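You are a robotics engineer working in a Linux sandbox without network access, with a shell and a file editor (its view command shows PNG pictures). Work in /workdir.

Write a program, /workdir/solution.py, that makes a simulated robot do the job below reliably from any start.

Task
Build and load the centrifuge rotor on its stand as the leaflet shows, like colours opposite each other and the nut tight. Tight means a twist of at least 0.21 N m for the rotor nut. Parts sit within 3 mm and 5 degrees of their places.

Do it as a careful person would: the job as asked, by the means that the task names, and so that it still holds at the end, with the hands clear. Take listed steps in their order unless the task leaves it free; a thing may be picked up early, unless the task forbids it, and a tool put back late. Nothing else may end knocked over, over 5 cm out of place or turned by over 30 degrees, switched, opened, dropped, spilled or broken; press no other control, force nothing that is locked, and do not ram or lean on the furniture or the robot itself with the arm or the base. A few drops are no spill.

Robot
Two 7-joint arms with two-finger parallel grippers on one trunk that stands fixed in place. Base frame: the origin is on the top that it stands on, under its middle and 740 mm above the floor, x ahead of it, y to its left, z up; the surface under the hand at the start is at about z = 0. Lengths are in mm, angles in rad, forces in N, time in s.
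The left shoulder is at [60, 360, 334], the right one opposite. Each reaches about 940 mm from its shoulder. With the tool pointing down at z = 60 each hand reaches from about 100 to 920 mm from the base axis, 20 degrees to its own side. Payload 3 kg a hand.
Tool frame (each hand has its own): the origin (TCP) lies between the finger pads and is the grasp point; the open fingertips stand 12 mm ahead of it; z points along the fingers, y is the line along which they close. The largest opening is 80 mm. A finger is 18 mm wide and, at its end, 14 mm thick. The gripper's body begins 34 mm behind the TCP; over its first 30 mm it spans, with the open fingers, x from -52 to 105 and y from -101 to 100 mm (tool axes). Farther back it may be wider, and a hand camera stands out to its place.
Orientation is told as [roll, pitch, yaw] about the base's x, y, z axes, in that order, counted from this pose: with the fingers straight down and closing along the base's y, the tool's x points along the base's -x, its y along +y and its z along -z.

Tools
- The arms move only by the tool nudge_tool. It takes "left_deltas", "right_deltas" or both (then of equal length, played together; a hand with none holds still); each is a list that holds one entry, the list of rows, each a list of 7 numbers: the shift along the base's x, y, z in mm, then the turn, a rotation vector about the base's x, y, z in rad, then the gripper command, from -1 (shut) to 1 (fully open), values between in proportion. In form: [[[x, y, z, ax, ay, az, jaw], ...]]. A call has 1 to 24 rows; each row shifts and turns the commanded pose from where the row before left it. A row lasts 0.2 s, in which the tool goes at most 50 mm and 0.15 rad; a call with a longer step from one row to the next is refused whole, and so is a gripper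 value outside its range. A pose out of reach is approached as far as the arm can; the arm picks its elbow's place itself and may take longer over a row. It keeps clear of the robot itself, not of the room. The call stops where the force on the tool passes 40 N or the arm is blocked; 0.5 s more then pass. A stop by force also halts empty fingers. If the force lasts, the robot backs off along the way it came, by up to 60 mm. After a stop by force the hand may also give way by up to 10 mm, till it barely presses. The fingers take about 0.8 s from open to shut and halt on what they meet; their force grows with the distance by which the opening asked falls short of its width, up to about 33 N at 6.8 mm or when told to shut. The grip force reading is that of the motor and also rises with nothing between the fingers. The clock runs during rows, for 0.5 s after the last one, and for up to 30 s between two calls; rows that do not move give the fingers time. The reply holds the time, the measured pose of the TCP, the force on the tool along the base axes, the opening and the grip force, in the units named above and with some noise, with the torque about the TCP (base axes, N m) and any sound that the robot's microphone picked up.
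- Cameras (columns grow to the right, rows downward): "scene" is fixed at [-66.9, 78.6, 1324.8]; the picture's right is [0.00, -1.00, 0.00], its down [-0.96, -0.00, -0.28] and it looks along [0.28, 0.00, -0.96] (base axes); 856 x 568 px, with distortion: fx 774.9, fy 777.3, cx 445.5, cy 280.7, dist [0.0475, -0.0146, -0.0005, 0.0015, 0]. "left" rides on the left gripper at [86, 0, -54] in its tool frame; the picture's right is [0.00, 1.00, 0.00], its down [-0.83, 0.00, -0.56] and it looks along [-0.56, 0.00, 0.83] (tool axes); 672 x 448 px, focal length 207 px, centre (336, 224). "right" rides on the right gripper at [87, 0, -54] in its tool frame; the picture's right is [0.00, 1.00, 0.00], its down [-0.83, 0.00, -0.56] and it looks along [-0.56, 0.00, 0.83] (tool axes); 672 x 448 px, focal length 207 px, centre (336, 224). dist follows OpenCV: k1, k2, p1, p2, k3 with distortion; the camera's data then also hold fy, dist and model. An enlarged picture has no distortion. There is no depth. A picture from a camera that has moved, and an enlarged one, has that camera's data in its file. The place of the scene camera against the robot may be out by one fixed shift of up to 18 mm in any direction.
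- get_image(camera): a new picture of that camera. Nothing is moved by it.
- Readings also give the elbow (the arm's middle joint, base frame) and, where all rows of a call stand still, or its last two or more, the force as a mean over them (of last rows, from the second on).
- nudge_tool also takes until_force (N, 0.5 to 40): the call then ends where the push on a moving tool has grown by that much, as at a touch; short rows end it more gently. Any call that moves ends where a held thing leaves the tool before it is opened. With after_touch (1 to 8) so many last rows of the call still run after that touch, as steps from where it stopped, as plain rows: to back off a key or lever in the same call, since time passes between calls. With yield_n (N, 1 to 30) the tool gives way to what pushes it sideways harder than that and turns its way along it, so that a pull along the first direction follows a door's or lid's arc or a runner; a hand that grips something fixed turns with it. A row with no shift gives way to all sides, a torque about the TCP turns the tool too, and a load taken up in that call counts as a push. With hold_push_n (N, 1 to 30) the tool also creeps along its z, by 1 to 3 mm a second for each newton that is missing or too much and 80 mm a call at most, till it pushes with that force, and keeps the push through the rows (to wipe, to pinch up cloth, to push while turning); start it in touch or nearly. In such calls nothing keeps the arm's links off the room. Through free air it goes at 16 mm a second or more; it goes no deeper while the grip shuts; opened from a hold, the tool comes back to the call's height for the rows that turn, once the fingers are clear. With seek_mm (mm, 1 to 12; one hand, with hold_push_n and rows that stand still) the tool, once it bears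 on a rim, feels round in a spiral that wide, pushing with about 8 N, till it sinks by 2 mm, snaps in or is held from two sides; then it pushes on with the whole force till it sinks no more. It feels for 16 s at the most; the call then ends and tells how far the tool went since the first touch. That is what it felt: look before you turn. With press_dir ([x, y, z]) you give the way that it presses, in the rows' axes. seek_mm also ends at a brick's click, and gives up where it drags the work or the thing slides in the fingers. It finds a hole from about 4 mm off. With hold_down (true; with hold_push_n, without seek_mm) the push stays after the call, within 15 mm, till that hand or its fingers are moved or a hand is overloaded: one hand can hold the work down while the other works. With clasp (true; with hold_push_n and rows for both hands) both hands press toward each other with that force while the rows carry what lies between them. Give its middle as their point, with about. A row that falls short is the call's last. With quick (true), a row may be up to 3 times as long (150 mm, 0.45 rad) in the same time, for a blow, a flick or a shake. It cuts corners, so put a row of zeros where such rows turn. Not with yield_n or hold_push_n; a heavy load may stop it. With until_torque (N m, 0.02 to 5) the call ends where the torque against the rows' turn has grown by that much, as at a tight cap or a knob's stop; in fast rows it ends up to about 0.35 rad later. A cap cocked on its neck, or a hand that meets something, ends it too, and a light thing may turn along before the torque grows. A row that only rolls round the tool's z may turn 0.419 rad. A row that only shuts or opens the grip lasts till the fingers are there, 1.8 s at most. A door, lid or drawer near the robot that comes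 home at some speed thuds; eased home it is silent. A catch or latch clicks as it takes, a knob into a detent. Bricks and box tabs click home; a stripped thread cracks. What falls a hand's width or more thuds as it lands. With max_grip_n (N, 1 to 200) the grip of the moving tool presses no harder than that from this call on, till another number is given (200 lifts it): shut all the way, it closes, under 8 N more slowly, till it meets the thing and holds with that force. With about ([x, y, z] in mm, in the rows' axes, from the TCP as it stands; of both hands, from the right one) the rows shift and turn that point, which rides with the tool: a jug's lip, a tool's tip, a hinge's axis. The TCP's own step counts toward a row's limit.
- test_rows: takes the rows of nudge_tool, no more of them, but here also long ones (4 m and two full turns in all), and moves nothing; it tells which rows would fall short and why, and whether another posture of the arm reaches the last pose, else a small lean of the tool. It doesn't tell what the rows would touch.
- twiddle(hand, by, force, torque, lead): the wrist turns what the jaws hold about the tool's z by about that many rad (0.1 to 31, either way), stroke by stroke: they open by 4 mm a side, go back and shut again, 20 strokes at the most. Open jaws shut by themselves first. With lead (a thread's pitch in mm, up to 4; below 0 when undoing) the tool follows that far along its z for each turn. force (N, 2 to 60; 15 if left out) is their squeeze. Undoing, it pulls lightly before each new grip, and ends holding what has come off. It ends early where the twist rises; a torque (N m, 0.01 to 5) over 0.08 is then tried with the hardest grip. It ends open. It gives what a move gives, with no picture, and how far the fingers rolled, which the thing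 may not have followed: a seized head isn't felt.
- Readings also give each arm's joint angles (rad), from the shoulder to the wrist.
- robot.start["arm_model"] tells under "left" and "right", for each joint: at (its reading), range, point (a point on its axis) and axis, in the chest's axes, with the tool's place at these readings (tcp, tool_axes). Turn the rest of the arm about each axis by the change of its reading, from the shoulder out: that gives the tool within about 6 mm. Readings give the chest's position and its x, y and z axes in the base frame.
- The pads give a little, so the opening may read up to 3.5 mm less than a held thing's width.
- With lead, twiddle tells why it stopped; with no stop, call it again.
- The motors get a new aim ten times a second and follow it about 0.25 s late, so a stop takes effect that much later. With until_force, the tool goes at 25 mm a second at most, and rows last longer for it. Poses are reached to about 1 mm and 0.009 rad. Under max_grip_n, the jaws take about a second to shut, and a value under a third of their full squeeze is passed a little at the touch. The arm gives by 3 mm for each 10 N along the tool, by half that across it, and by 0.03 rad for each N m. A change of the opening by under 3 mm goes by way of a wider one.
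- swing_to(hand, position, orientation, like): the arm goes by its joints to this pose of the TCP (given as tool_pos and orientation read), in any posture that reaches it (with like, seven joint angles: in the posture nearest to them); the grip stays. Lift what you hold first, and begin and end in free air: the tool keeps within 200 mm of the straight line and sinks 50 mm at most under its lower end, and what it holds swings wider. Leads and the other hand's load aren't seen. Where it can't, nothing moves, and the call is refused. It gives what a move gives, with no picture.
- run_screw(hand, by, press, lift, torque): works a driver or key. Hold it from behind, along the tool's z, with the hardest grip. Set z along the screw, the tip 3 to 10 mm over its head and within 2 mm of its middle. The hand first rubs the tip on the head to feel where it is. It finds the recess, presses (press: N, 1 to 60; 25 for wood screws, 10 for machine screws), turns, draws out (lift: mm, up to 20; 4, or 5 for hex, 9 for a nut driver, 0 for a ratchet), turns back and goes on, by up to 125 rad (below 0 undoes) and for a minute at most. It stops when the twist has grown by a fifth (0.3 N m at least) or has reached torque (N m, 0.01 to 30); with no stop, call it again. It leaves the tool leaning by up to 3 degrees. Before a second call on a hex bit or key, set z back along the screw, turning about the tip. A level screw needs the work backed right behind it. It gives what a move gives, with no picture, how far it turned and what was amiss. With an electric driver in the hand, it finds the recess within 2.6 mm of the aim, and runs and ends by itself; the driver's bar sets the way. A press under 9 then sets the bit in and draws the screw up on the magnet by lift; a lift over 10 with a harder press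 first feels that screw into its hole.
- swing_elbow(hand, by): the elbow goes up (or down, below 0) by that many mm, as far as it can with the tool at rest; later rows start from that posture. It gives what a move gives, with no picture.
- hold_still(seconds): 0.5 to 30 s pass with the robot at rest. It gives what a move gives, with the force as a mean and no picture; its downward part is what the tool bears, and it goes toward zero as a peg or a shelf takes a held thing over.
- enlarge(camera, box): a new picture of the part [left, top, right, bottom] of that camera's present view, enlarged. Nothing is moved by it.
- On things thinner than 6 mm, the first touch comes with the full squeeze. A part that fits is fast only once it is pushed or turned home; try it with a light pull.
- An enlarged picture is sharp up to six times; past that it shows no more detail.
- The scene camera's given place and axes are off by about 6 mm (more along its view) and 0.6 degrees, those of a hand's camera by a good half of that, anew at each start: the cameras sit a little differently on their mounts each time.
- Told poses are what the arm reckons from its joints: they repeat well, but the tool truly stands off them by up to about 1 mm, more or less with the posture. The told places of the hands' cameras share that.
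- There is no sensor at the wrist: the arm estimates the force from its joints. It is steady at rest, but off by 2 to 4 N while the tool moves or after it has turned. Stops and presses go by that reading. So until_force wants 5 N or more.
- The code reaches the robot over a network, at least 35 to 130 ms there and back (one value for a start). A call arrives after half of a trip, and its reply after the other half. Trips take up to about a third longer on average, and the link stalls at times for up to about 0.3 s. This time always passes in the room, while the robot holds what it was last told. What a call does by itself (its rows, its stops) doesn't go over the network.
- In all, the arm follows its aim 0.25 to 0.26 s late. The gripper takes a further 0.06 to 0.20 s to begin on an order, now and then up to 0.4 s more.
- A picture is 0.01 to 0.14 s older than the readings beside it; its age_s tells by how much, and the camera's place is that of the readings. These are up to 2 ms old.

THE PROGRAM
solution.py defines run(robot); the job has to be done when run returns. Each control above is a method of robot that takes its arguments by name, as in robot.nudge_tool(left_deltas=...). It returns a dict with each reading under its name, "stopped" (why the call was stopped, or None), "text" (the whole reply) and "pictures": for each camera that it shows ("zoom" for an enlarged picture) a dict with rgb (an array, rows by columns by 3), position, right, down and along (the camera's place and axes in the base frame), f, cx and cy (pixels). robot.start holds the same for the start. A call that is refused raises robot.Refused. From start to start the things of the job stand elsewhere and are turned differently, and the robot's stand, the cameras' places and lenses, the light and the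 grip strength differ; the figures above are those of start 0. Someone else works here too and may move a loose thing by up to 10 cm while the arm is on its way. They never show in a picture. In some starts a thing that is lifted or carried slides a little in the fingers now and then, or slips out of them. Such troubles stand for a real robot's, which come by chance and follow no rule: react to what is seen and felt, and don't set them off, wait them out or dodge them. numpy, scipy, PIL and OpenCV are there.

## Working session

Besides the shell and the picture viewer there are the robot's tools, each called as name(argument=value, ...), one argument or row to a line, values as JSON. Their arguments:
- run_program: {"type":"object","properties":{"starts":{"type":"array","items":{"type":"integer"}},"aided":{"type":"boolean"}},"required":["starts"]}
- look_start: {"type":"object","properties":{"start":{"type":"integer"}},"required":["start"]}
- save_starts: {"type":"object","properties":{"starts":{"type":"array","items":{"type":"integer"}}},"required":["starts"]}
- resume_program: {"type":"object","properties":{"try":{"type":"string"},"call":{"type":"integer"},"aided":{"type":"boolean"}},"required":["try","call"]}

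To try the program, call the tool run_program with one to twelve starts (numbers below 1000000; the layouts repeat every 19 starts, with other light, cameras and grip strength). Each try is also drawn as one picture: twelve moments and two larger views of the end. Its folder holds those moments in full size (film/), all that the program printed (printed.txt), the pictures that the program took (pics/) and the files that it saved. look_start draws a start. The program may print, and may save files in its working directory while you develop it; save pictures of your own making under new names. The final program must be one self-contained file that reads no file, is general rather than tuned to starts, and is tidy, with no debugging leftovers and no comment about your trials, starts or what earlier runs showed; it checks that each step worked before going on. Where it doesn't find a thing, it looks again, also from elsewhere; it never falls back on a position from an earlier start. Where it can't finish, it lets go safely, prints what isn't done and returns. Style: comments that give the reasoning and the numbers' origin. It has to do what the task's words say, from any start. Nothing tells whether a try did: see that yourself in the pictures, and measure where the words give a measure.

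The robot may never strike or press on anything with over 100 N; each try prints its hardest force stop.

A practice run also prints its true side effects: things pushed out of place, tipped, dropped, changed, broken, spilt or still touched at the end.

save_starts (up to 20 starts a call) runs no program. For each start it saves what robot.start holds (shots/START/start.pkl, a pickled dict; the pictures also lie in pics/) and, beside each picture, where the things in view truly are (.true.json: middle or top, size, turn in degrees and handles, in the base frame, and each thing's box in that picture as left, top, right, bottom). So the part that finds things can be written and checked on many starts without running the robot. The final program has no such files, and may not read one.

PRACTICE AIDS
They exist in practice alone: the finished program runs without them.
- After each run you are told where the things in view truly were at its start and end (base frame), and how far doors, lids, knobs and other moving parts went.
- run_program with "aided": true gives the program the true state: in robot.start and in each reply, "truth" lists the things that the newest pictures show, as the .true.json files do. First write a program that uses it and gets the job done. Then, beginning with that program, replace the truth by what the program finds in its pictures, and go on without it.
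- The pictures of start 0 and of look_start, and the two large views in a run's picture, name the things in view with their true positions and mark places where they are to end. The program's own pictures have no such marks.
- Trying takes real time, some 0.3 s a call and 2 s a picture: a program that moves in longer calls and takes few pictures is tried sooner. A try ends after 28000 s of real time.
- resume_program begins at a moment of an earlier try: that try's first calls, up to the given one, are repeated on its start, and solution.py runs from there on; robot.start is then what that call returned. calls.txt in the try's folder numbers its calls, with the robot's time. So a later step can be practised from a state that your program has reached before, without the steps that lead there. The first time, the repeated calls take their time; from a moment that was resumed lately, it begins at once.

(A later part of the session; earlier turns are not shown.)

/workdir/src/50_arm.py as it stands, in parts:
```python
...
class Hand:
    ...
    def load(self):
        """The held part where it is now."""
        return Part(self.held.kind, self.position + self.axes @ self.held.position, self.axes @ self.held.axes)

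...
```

```bash
cd /workdir && cat src/60_plan.py dev/90_debug.py dev/sumr.py
```

```text
# ------------------------------------------------------------------------------------------------
# Planning: postures and paths that keep clear of the room and of the robot
# ------------------------------------------------------------------------------------------------

ROOM_GAP = 15.0   # kept from things on the way: the survey is good to a few mm, a path to about 10
ROBOT_GAP = 10.0  # the robot itself halts where these balls are some 3 mm apart
JOINT_SLACK = 0.03


def robot_gap(hand, q, other_q):
    """Least distance of the arm from its own shoulder and from the other arm."""
    chain, other = hand.chain, hand.other.chain
    balls, near, far = chain.balls(q), chain.link <= 2, chain.link >= 5
    moving = chain.link >= 3
    return np.minimum(gap(balls[..., near, :], chain.radius[near], balls[..., far, :], chain.radius[far]),
                      gap(balls[..., moving, :], chain.radius[moving], other.balls(other_q), other.radius))


def arm_gap(hand, q, bench):
    """Least distance of the links between shoulder and gripper from the room."""
    chain = hand.chain
    links = (chain.link >= 3) & (chain.link <= 6)
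    return bench.gap(chain.balls(q)[..., links, :], chain.radius[links])


def route(hand, goal, bench, rng):
    """Postures from the present one to `goal`, each reached from the last in a straight joint move."""
    chain = hand.chain
    balls = np.vstack([GRIPPER, finger_balls(hand.width)] + ([hand.held.balls()] if hand.held else []))

    def margins(q):
        position, axes = chain.pose(q)
        room = np.minimum(bench.gap(carried(balls, position, axes), balls[:, 3]), arm_gap(hand, q, bench))
        return np.stack([room, robot_gap(hand, q, hand.other.q), chain.slack(q), -lean(-axes[..., 2])], -1)

    # Tight ends loosen a demand only next to themselves. The tool leans by 1 rad at the most.
    ends = np.array([hand.q, goal])
    wanted = np.array([ROOM_GAP, ROBOT_GAP, JOINT_SLACK, -1.0])
    lack = np.maximum(wanted - margins(ends) + [2, 2, 0.01, 0.02], 0)

    def free(a, b):
        q = np.linspace(a, b, int(np.abs(b - a).max() / 0.035) + 2)
        nearness = np.clip(2 - np.abs(q[:, None] - ends).max(-1) / 0.25, 0, 1)
        return bool(np.all(margins(q) >= wanted - (nearness[..., None] * lack).max(1)))

    def pruned(path):
        kept = [0]
        while kept[-1] < len(path) - 1:
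            kept.append(next(j for j in range(len(path) - 1, kept[-1], -1)
                             if j == kept[-1] + 1 or free(path[kept[-1]], path[j])))
        return [path[j] for j in kept[1:]]

    # Mostly it is enough to rise at both ends.
    position, axes = chain.pose(ends)
    for height in (0, 150, 220, 290, 360):
        raised, found = chain.solve(np.maximum(position, [-np.inf, -np.inf, height]), axes, ends)
        path = [ends[0], *raised, goal]
        if found.all() and all(free(a, b) for a, b in zip(path, path[1:])):
            return pruned(path)
    # Else two random trees grow from the ends till they meet (RRT-Connect).
    trees = [([ends[0]], [None]), ([ends[1]], [None])]

    def grow(tree, aim):
        nodes, parents = tree
        nearest = int(length(np.array(nodes) - aim).argmin())
        way = aim - nodes[nearest]
        node = nodes[nearest] + way * min(1, 0.5 / max(length(way), 1e-9))
        if not free(nodes[nearest], node):
            return None
        nodes.append(node)
        parents.append(nearest)
        return node

    def branch(tree):
        index, nodes = len(tree[0]) - 1, []
        while index is not None:
            nodes.append(tree[0][index])
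            index = tree[1][index]
        return nodes

    for attempt in range(3000):
        mine, theirs = trees[attempt % 2], trees[1 - attempt % 2]
        aim = ends[0] + rng.uniform(-0.1, 1.1) * (ends[1] - ends[0]) + rng.normal(0, rng.choice([0.3, 0.8]), 7)
        node = reached = grow(mine, aim)
        while reached is not None:
            reached = grow(theirs, node)
            if reached is not None and np.allclose(reached, node):
                return pruned(branch(trees[0])[::-1] + branch(trees[1])[1:])
    raise Setback(f"no clear path for the {hand.name} arm")


def travel(hand, goal, bench, rng):
    """Go to a posture. Long legs are cut up, so that swing_to stays on the path that was checked."""
    if np.abs(goal - hand.q).max() < 0.02:
        return
    for stop in route(hand, goal, bench, rng):
        pieces = int(np.ceil((np.abs(stop - hand.q) / [0.9, 0.7, 0.9, 0.7, 0.9, 0.9, 2.5]).max()))
        for posture in np.linspace(hand.q, stop, pieces + 1)[1:]:
            hand.swing(posture)


def worry(value, least, easy):
    """A cost that is 0 from `easy` up, 1 at `least` and infinite below."""
    return np.where(value < least, np.inf, np.clip((easy - value) / (easy - least), 0, 1) ** 2)


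def postures(hand, stations, axes, extra, bench, rng, wild):
    """Cost the ways in which an arm can pass straight through each row of TCP stations.

    stations is (ways, points, 3), axes (ways, 3, 3) and extra a cost that each way comes with.
    Plain postures are tried, or, with `wild`, a thousand with the elbow or wrist swung round:
    only those reach the ground next to a shoulder. Returns costs, way numbers and postures.
    """
    chain, way = hand.chain, np.arange(len(stations))
    if wild:
        liking = np.exp(extra.min() - extra)
        way = rng.choice(way, 1000, p=liking / liking.sum())
    q = chain.plain(stations[way, 0], axes[way])
    if wild:
        swivel, flip = rng.normal(0, 0.7, len(way)), rng.uniform(-2.8, 2.8, len(way)) * (rng.random(len(way)) < 0.6)
        q += np.outer(swivel, [1, 0, -1, 0, 0, 0, 0]) + np.outer(flip, [0, 0, 0, 0, 1, 0, -1])
        q += rng.normal(0, 0.25, q.shape)
        q[:, 5] -= 0.3 * np.abs(flip)
    path = []
    for i in range(stations.shape[1]):
        q, found = chain.solve(stations[way, i], axes[way], q)
        if i == 0:
            q = wrap(q - chain.range.mean(1)) + chain.range.mean(1)
        keep = found & (chain.slack(q) >= JOINT_SLACK)
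        way, q, path = way[keep], q[keep], [p[keep] for p in (*path, q)]
        if not len(way):
            return np.zeros(0), way, None
    path = np.stack(path, 1)
    other_q = hand.other.chain.parked(stations[0, 0])
    oddness = np.abs(path[:, 0] - chain.plain(stations[way, 0], axes[way])) @ [0.3, 0, 0.3, 0, 0.8, 0, 0]
    cost = (extra[way] + oddness + 0.05 * path[:, 0, 6] ** 2 + 1.5 * worry(chain.slack(path).min(1), JOINT_SLACK, 0.3)
            + 3 * worry(np.min([robot_gap(hand, p, other_q) for p in path.swapaxes(0, 1)], 0), ROBOT_GAP, 45)
            + 3 * worry(np.min([arm_gap(hand, p, bench) for p in path.swapaxes(0, 1)], 0), ROOM_GAP, 50))
    return cost, way, path


def choose(hands, stations, axes, extra, bench, rng):
    """The cheapest (hand, way number, postures at the stations), or None if there is no way at all."""
    usable = np.flatnonzero(np.isfinite(extra))
    best, lowest = None, np.inf
    for wild in (False, True, True) if len(usable) else ():
        for hand in hands:
            cost, way, path = postures(hand, stations[usable], axes[usable], extra[usable], bench, rng, wild)
            if len(cost) and cost.min() < lowest:
                lowest, best = cost.min(), (hand, usable[way[cost.argmin()]], path[cost.argmin()])
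        if lowest < extra[usable].min() + 1.2:  # an odd posture would hardly do better
            break
    return best




# ---------------- debugging layer (practice only) ----------------
import pickle as _pk, time as _tm, os as _os
_LOG=open('log.txt','a'); _ST={'n':0,'truth':{},'t':0}
def _p(*a):
    print('[%.0f]'%_ST['t'],*[np.round(x,2).tolist() if isinstance(x,np.ndarray) else round(float(x),2) if isinstance(x,(float,np.floating)) else x for x in a],file=_LOG,flush=True)
_fit=fit
def fit(part,view,freedoms,others=(),pivot=None,fine=(),**k):
    r,l=_fit(part,view,freedoms,others,pivot,fine,**k)
    _ST['n']+=1; im=view.rgb[...,::-1].copy()
    for P,c in((part,(255,128,0)),(r,(0,255,255))):
        for u in view.project(P.at(P.outline(view,others)[0])): cv2.circle(im,(int(round(u[0])),int(round(u[1]))),0 if c[0] else 1,c,-1)
    cv2.putText(im,'%d %s %.2f'%(_ST['n'],part.kind.name,l),(6,20),0,.7,(0,255,0),2); cv2.imwrite('fit%03d.jpg'%_ST['n'],im)
    pl=lambda P:(P.kind.name,P.position,P.axes,[(b.low,b.high) for b in P.kind.solids] if P.kind.name=='screen' else 0)
    _pk.dump(dict(png=cv2.imencode('.jpg',view.rgb,[1,98])[1],eye=view.eye,axes=view.axes,f=view.f,centre=view.centre,part=pl(part),others=[pl(o) for o in others],freedoms=freedoms,fine=fine,pivot=pivot,res=pl(r),like=l),open('fit%03d.pkl'%_ST['n'],'wb'))
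    if part.kind is not STAND or len(fine)!=3: _p('  fit',_ST['n'],part.kind.name,l,'top',r.top,'d',r.top-part.top,'turn',np.degrees(turn_between(part.axes,r.axes)))
    return r,l
_read=Hand.read
def _rd(self,reply):
    _ST['t']=reply.get('time',0)
    r=_read(self,reply)
    if reply.get('stopped') or 'sound' in str(reply.get('text','')).lower(): _p('  STOP',self.name,reply.get('stopped'),self.position,'F',self.force,'w',self.width,[l for l in reply['text'].split('\n') if 'sound' in l.lower() or 'hear' in l.lower()])
    return r
Hand.read=_rd
_glide=Hand.glide
def _gl(self,position,axes=None,step=20.0,**o):
    r=_glide(self,position,axes,step,**o)
    _p('  glide',self.name,'at',self.position,'miss',self.position-position,'rot',0 if axes is None else np.degrees(turn_between(axes,self.axes)),'F',self.force,'w',self.width)
    return r
Hand.glide=_gl
def _wrapm(cls,name,after=None):
    f=getattr(cls,name)
    def g(self,*a,**k):
        t=_tm.process_time(); r=f(self,*a,**k)
        _p(name,*(after(self,r,*a) if after else ()),'cpu',_tm.process_time()-t); return r
    setattr(cls,name,g)
_wrapm(Job,'look_around',lambda s,r:['mounts',[np.round(h.mount*[1,1,1,1000,1000,1000],1).tolist() for h in s.hands],[(p.kind.name[:5],*p.position[:2].round().astype(int).tolist()) for p in s.bench.loose],'stand',s.bench.stand.position])
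_wrapm(Job,'plan_pick',lambda s,r,part,*a:[part.kind.name,part.position]+([r[0].name,'yaw',np.degrees(bearing(r[1][:,1])-np.pi/2),'lean',np.degrees(lean(-r[1][:,2])),r[3]] if r else ['NONE']))
_wrapm(Job,'check_grip',lambda s,r,hand:['held',hand.held.position,'tilt',np.degrees(lean(hand.held.axes[:,2]*[1,1,-1]))])
_wrapm(Job,'calibrate',lambda s,r,hand,*a:[hand.name,r.position,np.degrees(r.yaw)])
_wrapm(Job,'plan_put',lambda s,r,hand,*a:['held',hand.held.position,r[1]])
_route=route
def route(hand,goal,bench,rng):
    t=_tm.process_time(); r=_route(hand,goal,bench,rng)
    if len(r)>3 or _tm.process_time()-t>2: _p('  route',hand.name,len(r),'cpu',_tm.process_time()-t)
    return r
_wrapm(Job,'put_down',lambda s,r,hand:[s.bench.loose[-1].position])
_str=strangers
def strangers(view,bench,middle):
    r=_str(view,bench,middle)
    if r: _p('  strangers',[(p.kind.name,p.position.round().tolist()) for p in r]); cv2.imwrite('str%03d.jpg'%_ST['n'],view.rgb[...,::-1])
    return r
_do=Job.do
_CALLS=[0]
class _Count:
    def __init__(s,r): s.r=r; s.start=r.start; s.Refused=r.Refused
    def __getattr__(s,n):
        f=getattr(s.r,n)
        def g(**k):
            r=f(**k); _CALLS[0]+=1
            T=r.get('truth') or []
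            for t in (T.get('things',[]) if isinstance(T,dict) else T):
                if isinstance(t,dict) and any(w in t['name'] for w in ('rotor','tube','washer')):
                    key=(t['name'],*np.round(np.array(t['centre'])/6).tolist(),round(t.get('tilt',0)/5))
                    if t.get('tilt',0)>8 and key not in _ST['truth']: _p('  TRUTH tilted',t['name'],t['centre'],t['tilt'],t['yaw'])
                    _ST['truth'][key]=1
            return r
        return g
def _save(job,tag):
    import zlib
    c,job.bench.clutter=job.bench.clutter,None
    pl=lambda P:None if P is None else (P.kind.name,P.position,P.axes)
    _pk.dump(dict(stand=pl(job.bench.stand),loose=[pl(p) for p in job.bench.loose],steps=[pl(s.part) for s in job.steps],boxes=job.bench.boxes,walls=job.bench.walls,rack=job.bench.rack,
        mounts=[h.mount for h in job.hands],opening=[h.opening for h in job.hands],held=[pl(h.held) for h in job.hands],start=_ST['start']),open('state_%s.pkl'%tag,'wb'))
    job.bench.clutter=c
def _dodo(self,step,*a):
    _p('STEP',self.steps.index(step),step.kind.name,'call',_CALLS[0]); _save(self,'%03d'%_CALLS[0])
    return _do(self,step,*a)
Job.do=_dodo
_RESUME=None
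def _resume(robot):
    D=_pk.loads(_RESUME); now=robot.start; K={k.name:k for k in (STAND,YOKE,WASHER,NUT,BUCKET,RED,GREEN,TUBE)}
    mk=lambda t:None if t is None else Part(K[t[0]],t[1],t[2])
    _ST['start']=D['start']; robot.start=D['start']
    for p in robot.start['pictures'].values(): p['rgb']=np.zeros((*p['shape'],3),np.uint8)
    job=Job(robot); b=job.bench
    b.stand,b.loose,b.boxes,b.walls,b.rack=mk(D['stand']),[mk(t) for t in D['loose']],D['boxes'],D['walls'],D['rack']
    for s,t in zip(job.steps,D['steps']):
        s.part=mk(t)
        if t: b.fitted.append(s.part)
    for p in robot.start['pictures'].values(): p['rgb']=None
    for h,m,o,t in zip(job.hands,D['mounts'],D['opening'],D['held']):
        h.mount,h.opening,h.held=m,o,mk(t); h.lens=dict(h.lens,rgb=np.zeros((*h.lens['shape'],3),np.uint8))
    for h in job.hands: h.rest()
    return job
_run=run
def run(robot):
    import builtins
    pr=builtins.print
    def both(*a,**k):
        if 'file' not in k: _p('PRINT',*a)
        pr(*a,**k)
    globals()['print']=both
    robot=_Count(robot)
    if _RESUME: return globals().get('_experiment',work)(_resume(robot))
    _ST['start']={k:v for k,v in robot.start.items() if k!='truth'}
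    _ST['start']['pictures']={k:dict(v,rgb=None,shape=v['rgb'].shape[:2]) for k,v in robot.start['pictures'].items()}
    _run(robot)
import sys,re
for d in sys.argv[1:]:
    print('==',d); L=open(d+'/log.txt').read().split('\n'); line=''
    for l in L:
        t=l.split(' ')[0]
        if 'STEP' in l: print(line) if line else 0; line=t+' '+' '.join(l.split()[2:-2])[:9].ljust(9)+' c'+l.split()[-1]
        elif 'plan_pick' in l:
            m=re.search(r'(left|right) yaw (\S+) lean (\S+)',l); line+=' %s%s/%s'%(m.group(1)[0],m.group(2)[:-2],m.group(3)[:-2]) if m else ' NONE'
        elif 'plan_put' in l: h=eval(re.search(r'held (\[.*?\])',l).group(1))
        elif 'check_grip' in l:
            g=eval(re.search(r'held (\[.*?\])',l).group(1)); line+=' grip(%.1f %.1f t%s)'%(g[0]-h[0],g[2]-h[2],re.search(r'tilt (\S+)',l).group(1)[:4])
        elif ' fit ' in l:
            m=re.search(r'fit (\d+) (.*?) (\S+) top .*? d (\[.*?\])',l); line+=' %s:%s'%(m.group(1),m.group(3)[1:] if m.group(3)[0]=='0' else m.group(3)); last=m.group(4)
        elif 'STOP' in l:
            line+=' <'+('touch' if 'changed by' in l else 'sank' if 'sank' in l else 'TIGHT' if 'torque asked' in l else l.split('STOP')[1][:90])+'>'
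        elif 'PRINT' in l: line+=' !!'+l.split('PRINT')[1][:110]
        elif 'put_down' in l or 'TRUTH' in l or 'route' in l or 'strangers' in l or 'NOTE' in l: line+=' {'+l.split(None,1)[1][:80].strip()+'}'
    print(line)
```

```bash
cd /workdir && cat src/70_job.py
```

```text
# ------------------------------------------------------------------------------------------------
# The job
# ------------------------------------------------------------------------------------------------

HOVER = 45.0     # the hand looks at a part from this far above its grip
FINGER_GAP = 8.0  # open fingers stand this far off a part
LEAD = 1.25      # the spindle's thread is M8
TIGHT = 0.3      # N m
LIKE = 0.35      # a fit with less likeness is not believed: true ones have 0.5 to 0.8, false ones under 0.25

# The left hand's lookouts (x, y, yaw), 300 mm up; the right one's mirror them. The camera looks
# along the tool's -x, so yaw 0 shows the far side of the bench and a half turn the near side.
LOOKOUTS = [(420, 30, 0), (450, 330, 0), (450, 330, -3.1), (340, 60, -3.1), (235, 110, -3.1)]


class Step:
    """A line of the leaflet: a part of some kind goes onto a host.

    host is an earlier step, or None for the stand. seat is the place of the part's foot in the
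    host's axes, and entry how far it slides down to get there.
    """

    def __init__(self, kind, host, seat, entry):
        self.kind, self.host, self.seat, self.entry = kind, host, np.array(seat, float), entry
        self.part = None  # the part, once it is in


def leaflet():
    yoke = Step(YOKE, None, 100 * UP, 46)
    buckets = [Step(BUCKET, yoke, ring - 63 * UP, 73) for ring in RINGS]
    reds = [Step(RED, bucket, 51 * UP, 34) for bucket in buckets[1::2]]
    greens = [Step(GREEN, bucket, 51 * UP, 34) for bucket in buckets[::2]]
    tubes = [Step(TUBE, red, 2 * UP, 44) for red in reds]
    return [yoke, Step(WASHER, yoke, 28 * UP, 18), Step(NUT, yoke, 36 * UP, 10), *buckets, *reds, *greens, *tubes]


def spin(kind, angle):
    """The freedom to turn about the upright, for the parts on which it shows."""
    return turns(angle * UP) if kind.square else []


def hand_room(bench, kind, positions, axes, without, rise):
    """Least distance of the opened hand from other things, at each pose and on the way straight up."""
    fingers = finger_balls(2 * (kind.radius + FINGER_GAP))
    gaps = []
    for height in np.arange(0, rise + 1, 12):
        at = positions + height * UP
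        gaps += [bench.gap(carried(GRIPPER, at, axes), GRIPPER[:, 3]),
                 bench.gap(carried(fingers, at, axes), fingers[:, 3], without, table=False)]
    return np.min(gaps, 0)


class Job:
    def __init__(self, robot):
        self.robot, self.rng, self.bench = robot, np.random.default_rng(0), Bench(robot.start)
        self.hands = left, right = Hand(robot, "left"), Hand(robot, "right")
        left.other, right.other = right, left
        self.steps = leaflet()
        self.doubted = []  # places where a part seemed to have turned up

    # ---- getting about

    def reach(self, hand, position, axes):
        """Go to a pose well above the bench, in the plain posture."""
        q, found = hand.chain.solve(position, axes, hand.chain.plain(position, axes))
        if not found or hand.chain.slack(q) < JOINT_SLACK:
            raise Setback(f"a lookout is out of the {hand.name} hand's reach")
        self.go(hand, q)

    def go(self, hand, q):
        """Take one arm to a posture, with the other out of its way."""
        other, work = hand.other, hand.chain.pose(q)[0]
        parked = other.chain.parked(work)
        if parked[0] != 0 or np.abs(other.q - parked)[[1, 3, 5]].max() > 0.1:  # far off, any twist will do
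            travel(other, parked, self.bench, self.rng)
        travel(hand, q, self.bench, self.rng)

    # ---- looking

    def look_around(self):
        """Wide pictures from all lookouts. Later rounds shift them, to see behind what hid a part."""
        views = []
        for hand in self.hands:
            for x, y, yaw in LOOKOUTS:
                shift = self.rng.uniform(-1, 1, 3) * (self.bench.stand is not None)
                self.reach(hand, np.array([x + 15 * shift[0], hand.chain.side * y + 50 * shift[1], 300]),
                           tool_axes(hand.chain.side * (yaw + 0.2 * (shift[2] + abs(shift[2])))))
                views.append((hand, hand.wide()))
        if self.bench.stand is None:
            merit, stand = max(spot(STAND, [view for _, view in views]), key=lambda pair: pair[0], default=(0, None))
            if merit < 0.7:
                raise Setback("the rotor stand is not to be seen")
            self.bench.boxes[0][2][2] = 130  # only the spindle is higher than a tube
            stands = [self.calibrate(hand, stand) for hand in self.hands[::-1]]
            self.bench.stand = Part(STAND, np.mean([s.position for s in stands], 0),
                                    turn(np.mean([wrap(s.yaw, np.pi / 2) for s in stands]) * UP))
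            for hand, view in views:
                view.remount(hand.mount)
        wanted = {kind: sum(step.kind is kind and step.part is None for step in self.steps)
                  for kind in (YOKE, BUCKET, TUBE, RED, GREEN, WASHER, NUT)}
        survey([view for _, view in views], self.bench, wanted)

    def calibrate(self, hand, stand):
        """Find the camera's error on its mount, together with the stand's place, which is returned.

        Turning the hand over the spindle swings the camera's error round while the stand stays put.
        """
        marks, unknown, side = [], np.zeros(9), hand.chain.side

        def placed(values):
            return stand.moved(np.array([*values[6:8], 0, 0, 0, values[8]]), stand.position)

        def misses(values):  # the springs are the stated errors of a mount
            for mark in marks:
                mark.view.remount(values[:6])
            return np.concatenate([values[:3] / 4, values[3:6] / 0.005,
                                   *(mark.misses(placed(values), 3) for mark in marks)])

        for offset, yaw in (((0, 0, 250), -2.9), ((0, 0, 178), -2.9), ((0, 0, 178), -1.7),
                            ((0, 0, 178), -0.5), ((0, 0, 178), 0.7), ((30, 70 * side, 220), 0)):
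            self.reach(hand, placed(unknown).position + offset, tool_axes(side * yaw))
            hand.rest()
            view = hand.zoom(placed(unknown).at([(70, 70, 0), (70, -70, 0), (-70, 70, 0), (-70, -70, 0), 146 * UP]), 12)
            seen, like = fit(placed(unknown), view, shifts(9 * X, 9 * Y, 7 * UP), fine=turns(*0.03 * np.eye(3)))
            if like > LIKE:
                marks.append(Marks(view, seen, seen.outline(view), 2))
                unknown = least_squares(misses, unknown, x_scale=[1, 1, 1, 0.005, 0.005, 0.005, 1, 1, 0.01]).x
                hand.mount = unknown[:6]
        if len(marks) < 4:
            raise Setback(f"the {hand.name} camera could not be calibrated")
        return placed(unknown)

    def examine(self, hand, part, freedoms, fine=(), margin=8):
        """A part as a close picture shows it, or None if it isn't there."""
        others = [hand.fingers(), *self.bench.screens(part)]
        if hand.held and hand.held.kind is not part.kind:
            others.append(hand.load())
        seen, like = fit(part, hand.zoom(part.corners(), margin), freedoms, others, fine=fine)
        return seen if like > LIKE else None

    # ---- picking

    def plan_pick(self, part, upright):
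        """The best way to grip a standing part: (hand, tool axes, TCP's height over the part's foot, posture)."""
        kind = part.kind
        yaws, pitches = (a.ravel() for a in np.meshgrid(np.radians(np.arange(0, 360, 15)),
                                                        np.radians([0, 12, -12, 24, -24, 36, -36])))
        axes = tool_axes(yaws, pitches)
        # A leaning finger (18 mm wide) dips one corner, which the TCP makes up for.
        holds = kind.hold + FINGERTIP * (np.cos(pitches) - 1) + 9 * np.abs(np.sin(pitches))
        grips = part.position + np.outer(holds, UP)
        extra = (4 * worry(hand_room(self.bench, kind, grips, axes, [part], HOVER), 3, 22)
                 + (pitches != 0) * (8 if upright else 1.5) + 4 * np.abs(pitches))
        best = choose(self.hands, np.stack([grips + HOVER * UP, grips], 1), axes, extra, self.bench, self.rng)
        if best is None:
            return None
        hand, way, path = best
        return hand, axes[way], holds[way], path[0]

    def pick(self, kind, near):
        """Grip and lift a loose part of a kind. Returns the hand."""
        for part in sorted(self.bench.of(kind), key=lambda p: length(p.position - near)):
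            plan = self.plan_pick(part, kind is NUT)
            if plan:
                break
        else:
            raise Setback(f"no {kind.name} is to be seen where a hand can get at it")
        hand, axes, hold, posture = plan
        self.go(hand, posture)
        hand.jaws(2 * (kind.radius + FINGER_GAP))
        news = [p for p in strangers(hand.wide(), self.bench, part.position)
                if all(length(p.position - place) > 15 for place in self.doubted)]
        self.doubted += [p.position for p in news]
        seen = None if news else self.examine(hand, part, shifts(8 * X, 8 * Y) + spin(kind, 0.08))
        if seen is None:
            raise Setback(f"things have been moved near the {kind.name}")
        grip = seen.position + hold * UP
        hand.move(grip + (kind.height - hold + FINGERTIP + 10) * UP, axes)
        stopped = hand.glide(grip, axes, step=8, until_force=8)
        if stopped and length(hand.position - grip) > 2.5:
            raise Setback(f"the fingers met something beside the {kind.name}")
        hand.jaws(0)
        if not -4.5 < hand.width - 2 * kind.radius < 1.5:
            raise Setback(f"the fingers did not close on the {kind.name}")
        hand.take(seen)
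        self.bench.loose.remove(part)
        hand.move(hand.position + (75 if kind is TUBE else HOVER) * UP, step=12)
        self.feel_grip(hand)
        return hand

    def feel_grip(self, hand):
        if hand.width < 2 * hand.held.kind.radius - 9:
            name, hand.held = hand.held.kind.name, None
            raise Setback(f"the {name} has slipped out of the fingers")

    # ---- placing

    def host(self, step):
        return step.host.part if step.host else self.bench.stand

    def plan_put(self, hand, spot_at, yaws, rise, without):
        """The held part's axes and the arm's posture `rise` above a place, for the best of these yaws."""
        upright = turn(np.outer(yaws, UP))
        positions, axes = hand.pose_for(spot_at, upright)
        extra = 4 * worry(hand_room(self.bench, hand.held.kind, positions, axes, without, rise), 2, 15)
        best = choose([hand], np.stack([positions + rise * UP, positions], 1), axes, extra, self.bench, self.rng)
        if best is None:
            raise Setback(f"the {hand.name} hand cannot put the {hand.held.kind.name} there")
        return upright[best[1]], best[2][0]

    def check_grip(self, hand):
        """Measure how the held part sits: it may have slid or swung between the pads."""
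        hand.rest()
        self.feel_grip(hand)
        x, y, z = hand.axes.T
        load = hand.load()
        for play in (1, 3):
            seen = self.examine(hand, load, shifts(3 * play * x, y, 5 * play * UP) + turns(0.1 * play * y),
                                spin(load.kind, 0.03), 8 * play)
            if seen:
                return hand.take(seen)
        raise Setback(f"the {load.kind.name} is not in the fingers as it was")

    def lower(self, hand, height, pace):
        """Slide the held part down till the tool is at this height. Tells whether it got there.

        An edge that catches is tried once more, slowly, before the hand feels round for the hole.
        """
        for attempt in range(3):
            if attempt == 2:
                self.seek(hand)
            hand.glide(hand.position + (height - 1 - hand.position[2]) * UP, step=1.5 if attempt else pace,
                       until_force=10)
            if hand.position[2] < height + 2:
                return True
        return False

    def seek(self, hand):
        hand.rows(np.zeros((2, 6)), hold_push_n=10, seek_mm=3, press_dir=[0, 0, -1])

    def insert(self, hand, step):
        """Bring the held part into its seat, the nut onto the first turn of its thread. Returns it as seated."""
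        kind, host = step.kind, self.host(step)
        yaws = host.yaw + np.arange(4) * np.pi / 2 if kind.square else np.radians(np.arange(0, 360, 15))
        axes, posture = self.plan_put(hand, host.at(step.seat), yaws, step.entry + 18, [host])
        self.go(hand, posture)
        for _ in range(3):
            self.check_grip(hand)
            seen = self.examine(hand, host, shifts(4 * X, 4 * Y), shifts(1.5 * UP) + spin(host.kind, 0.03))
            if seen is None:
                raise Setback(f"the {host.kind.name} is not in its place")
            position, tool = hand.pose_for(seen.at(step.seat), turn((seen.yaw - host.yaw) * UP) @ axes)
            for height in step.entry + np.array([10, 6, 3] if kind in (YOKE, WASHER, NUT) else [10, 4]):
                hand.move(position + height * UP, tool)  # each stage makes up for what the last one missed
            if kind is NUT:
                hand.glide(hand.position - 5.5 * UP, step=2, until_force=8)
                self.seek(hand)
                arrived = hand.position[2] < position[2] + step.entry - 1
            else:
                arrived = self.lower(hand, position[2], 2.5 if step.entry < 20 else 5)
            self.feel_grip(hand)
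            if arrived:
                return Part(kind, host.at(step.seat), turn(host.yaw * UP))
            hand.move(hand.position + (position[2] + step.entry + 18 - hand.position[2]) * UP, step=8)
        raise Setback(f"the {kind.name} does not go in")

    def tighten(self, hand, seated):
        """Run the nut down and pull it tight."""
        roll = np.concatenate([np.zeros(3), 0.3 * hand.axes[:, 2]])
        for _ in range(2):  # half a turn under a light push catches the thread, before the jaws first open
            hand.rows([roll] * 5, hold_push_n=5)
        nut, hand.held = hand.load(), None
        for _ in range(8):
            reply = hand.read(self.robot.twiddle(hand=hand.name, by=15, force=15, torque=TIGHT, lead=LEAD))
            hand.opening = hand.width
            rolled = reply["fingers rolled"] * LEAD / (2 * np.pi)
            height = max(nut.position[2] - rolled - seated.position[2], 0)
            nut = self.examine(hand, Part(NUT, seated.position + height * UP), shifts(2 * X, 2 * Y, 4 * UP))
            if nut is None:
                raise Setback("the nut is not on its thread")
            if reply["stopped"] and "torque" in reply["stopped"] and nut.position[2] < seated.position[2] + 1.5:
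                return
            # The strokes let the fingers creep down the nut, toward the washer.
            hand.move(hand.position + (nut.position[2] + NUT.hold - hand.position[2]) * UP)
        raise Setback("the nut does not come tight")

    def let_go(self, hand, kind):
        hand.held = None
        hand.jaws(2 * (kind.radius + FINGER_GAP))
        hand.move(hand.position + 30 * UP, step=12)

    def confirm(self, hand, seated):
        """See that a part lies in its seat; if that doesn't show, look from two more sides."""
        for yaw in (None, -0.4, -2.0):
            if yaw is not None:
                self.reach(hand, seated.top + 70 * UP, tool_axes(hand.chain.side * yaw))
                hand.rest()
            seen = self.examine(hand, seated, shifts(3 * X, 3 * Y, 6 * UP), spin(seated.kind, 0.03))
            if seen and length(seen.top - seated.top) < 3.5:
                return
        raise Setback(f"the {seated.kind.name} is not in its seat")

    def put_down(self, hand):
        """Stand the held part on the roomiest piece of the bench that both hands reach with ease."""
        kind = hand.held.kind
        spots = GROUND[::5, ::5].reshape(-1, 3)
        spots = spots[(np.abs(spots[:, 0] - 340) < 110) & (np.abs(spots[:, 1]) < 300)]
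        room = self.bench.gap(spots[:, None] + np.outer([10, 50, 90], UP), np.zeros(3), table=False)
        place = spots[np.argmax(np.minimum(room, 120) - 0.1 * np.abs(spots[:, 1]))]
        axes, posture = self.plan_put(hand, place, np.radians(np.arange(0, 360, 15)), 30, [])
        self.go(hand, posture)
        position, tool = hand.pose_for(place, axes)
        hand.glide(position - 3 * UP, tool, step=4, until_force=6)
        self.let_go(hand, kind)
        self.bench.loose.append(Part(kind, place, axes))

    # ---- the steps

    def do(self, step):
        kind = step.kind
        hand = self.pick(kind, self.host(step).at(step.seat))
        if kind is NUT and lean(-hand.held.axes[:, 2]) > 0.05:  # only an upright grip can twiddle it
            self.put_down(hand)
            hand = self.pick(kind, self.host(step).at(step.seat))
        seated = self.insert(hand, step)
        if kind is NUT:
            self.tighten(hand, seated)
        self.let_go(hand, kind)
        self.confirm(hand, seated)
        step.part = seated
        self.bench.fitted.append(seated)

    def recover(self):
        """Get clear of whatever went wrong, free the hands and see how things stand."""
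        for hand in self.hands:
            if hand.held is None and hand.opening == 0:
                hand.jaws(max(hand.width + 2 * FINGER_GAP, 40))
            if hand.position[2] < 200:
                hand.glide(hand.position + 60 * UP, step=10, until_force=15)
        for hand in self.hands:
            if hand.held:
                self.put_down(hand)
        self.look_around()


def run(robot):
    job = Job(robot)
    for hand in job.hands:
        hand.move(hand.position + max(330 - hand.position[2], 5) * UP, step=40)
    job.look_around()
    work(job)


def work(job):
    for step in job.steps:
        for attempt in range(3 * (step.part is None)):
            try:
                if attempt:
                    job.recover()
                job.do(step)
                break
            except Setback as setback:
                print("SETBACK", setback)
                if attempt == 2:
                    return
```

```bash
cd /workdir && ls runs | tail -20; ls runs/022_start24 | grep state; python3 - <<'E'
import pickle,glob,numpy as np
zs=[]
for f in sorted(glob.glob('shots/*/start.pkl')):
    s=pickle.load(open(f,'rb')); zs.append((f.split('/')[1],np.round(s['left_tool_pos']).tolist(),np.round(s['right_tool_pos']).tolist()))
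for z in zs: print(z)
D=pickle.load(open('runs/022_start24/state_153.pkl','rb'))
print(D['stand'][1],[(t[0],t[1].round().tolist()) for t in D['loose']],[t is not None for t in D['steps']])
E
nproc
```

```text
014_start34
014_start35
014_start36
014_start37
015_start19
016_start19
017_start19
017_start23
018_start19
019_start19
019_start23
019_start25
020_start19
021_start19
022_start20
022_start21
022_start22
022_start24
023_start24
024_start24
state_069.pkl
state_095.pkl
state_117.pkl
state_153.pkl
state_176.pkl
state_197.pkl
state_219.pkl
state_242.pkl
state_266.pkl
state_287.pkl
state_310.pkl
state_331.pkl
state_398.pkl
('0', [596.0, 296.0, 334.0], [503.0, -119.0, 327.0])
('1', [544.0, 134.0, 287.0], [410.0, -319.0, 253.0])
('10', [424.0, 379.0, 358.0], [596.0, -30.0, 307.0])
('11', [524.0, 273.0, 270.0], [582.0, -192.0, 292.0])
('12', [587.0, 92.0, 286.0], [440.0, -320.0, 322.0])
('13', [556.0, 355.0, 280.0], [530.0, -68.0, 309.0])
('14', [533.0, 172.0, 262.0], [434.0, -309.0, 281.0])
('15', [600.0, 116.0, 352.0], [482.0, -333.0, 248.0])
('16', [477.0, 408.0, 277.0], [525.0, -30.0, 270.0])
('17', [599.0, 298.0, 272.0], [609.0, -193.0, 309.0])
('18', [574.0, 189.0, 329.0], [642.0, -210.0, 315.0])
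('2', [520.0, 411.0, 333.0], [514.0, -122.0, 257.0])
('3', [543.0, 159.0, 264.0], [566.0, -252.0, 267.0])
('4', [516.0, 271.0, 340.0], [549.0, -185.0, 325.0])
('5', [494.0, 213.0, 286.0], [637.0, -228.0, 271.0])
('6', [589.0, 361.0, 288.0], [517.0, -148.0, 344.0])
('7', [538.0, 167.0, 264.0], [583.0, -370.0, 325.0])
('8', [557.0, 288.0, 251.0], [581.0, -198.0, 263.0])
('9', [550.0, 234.0, 294.0], [631.0, -171.0, 304.0])
[365.23585299  -9.6245987    0.        ] [('bucket', [468.0, -177.0, 0.0]), ('bucket', [233.0, -201.0, 0.0]), ('bucket', [489.0, -16.0, 0.0]), ('bucket', [360.0, -397.0, 0.0]), ('tube', [413.0, 267.0, 4.0]), ('tube', [423.0, 313.0, 4.0]), ('red adapter', [314.0, -269.0, 0.0]), ('red adapter', [246.0, -270.0, 0.0]), ('green adapter', [390.0, -152.0, 0.0]), ('green adapter', [276.0, 125.0, 0.0])] [True, True, True, False, False, False, False, False, False, False, False, False, False]
2
```

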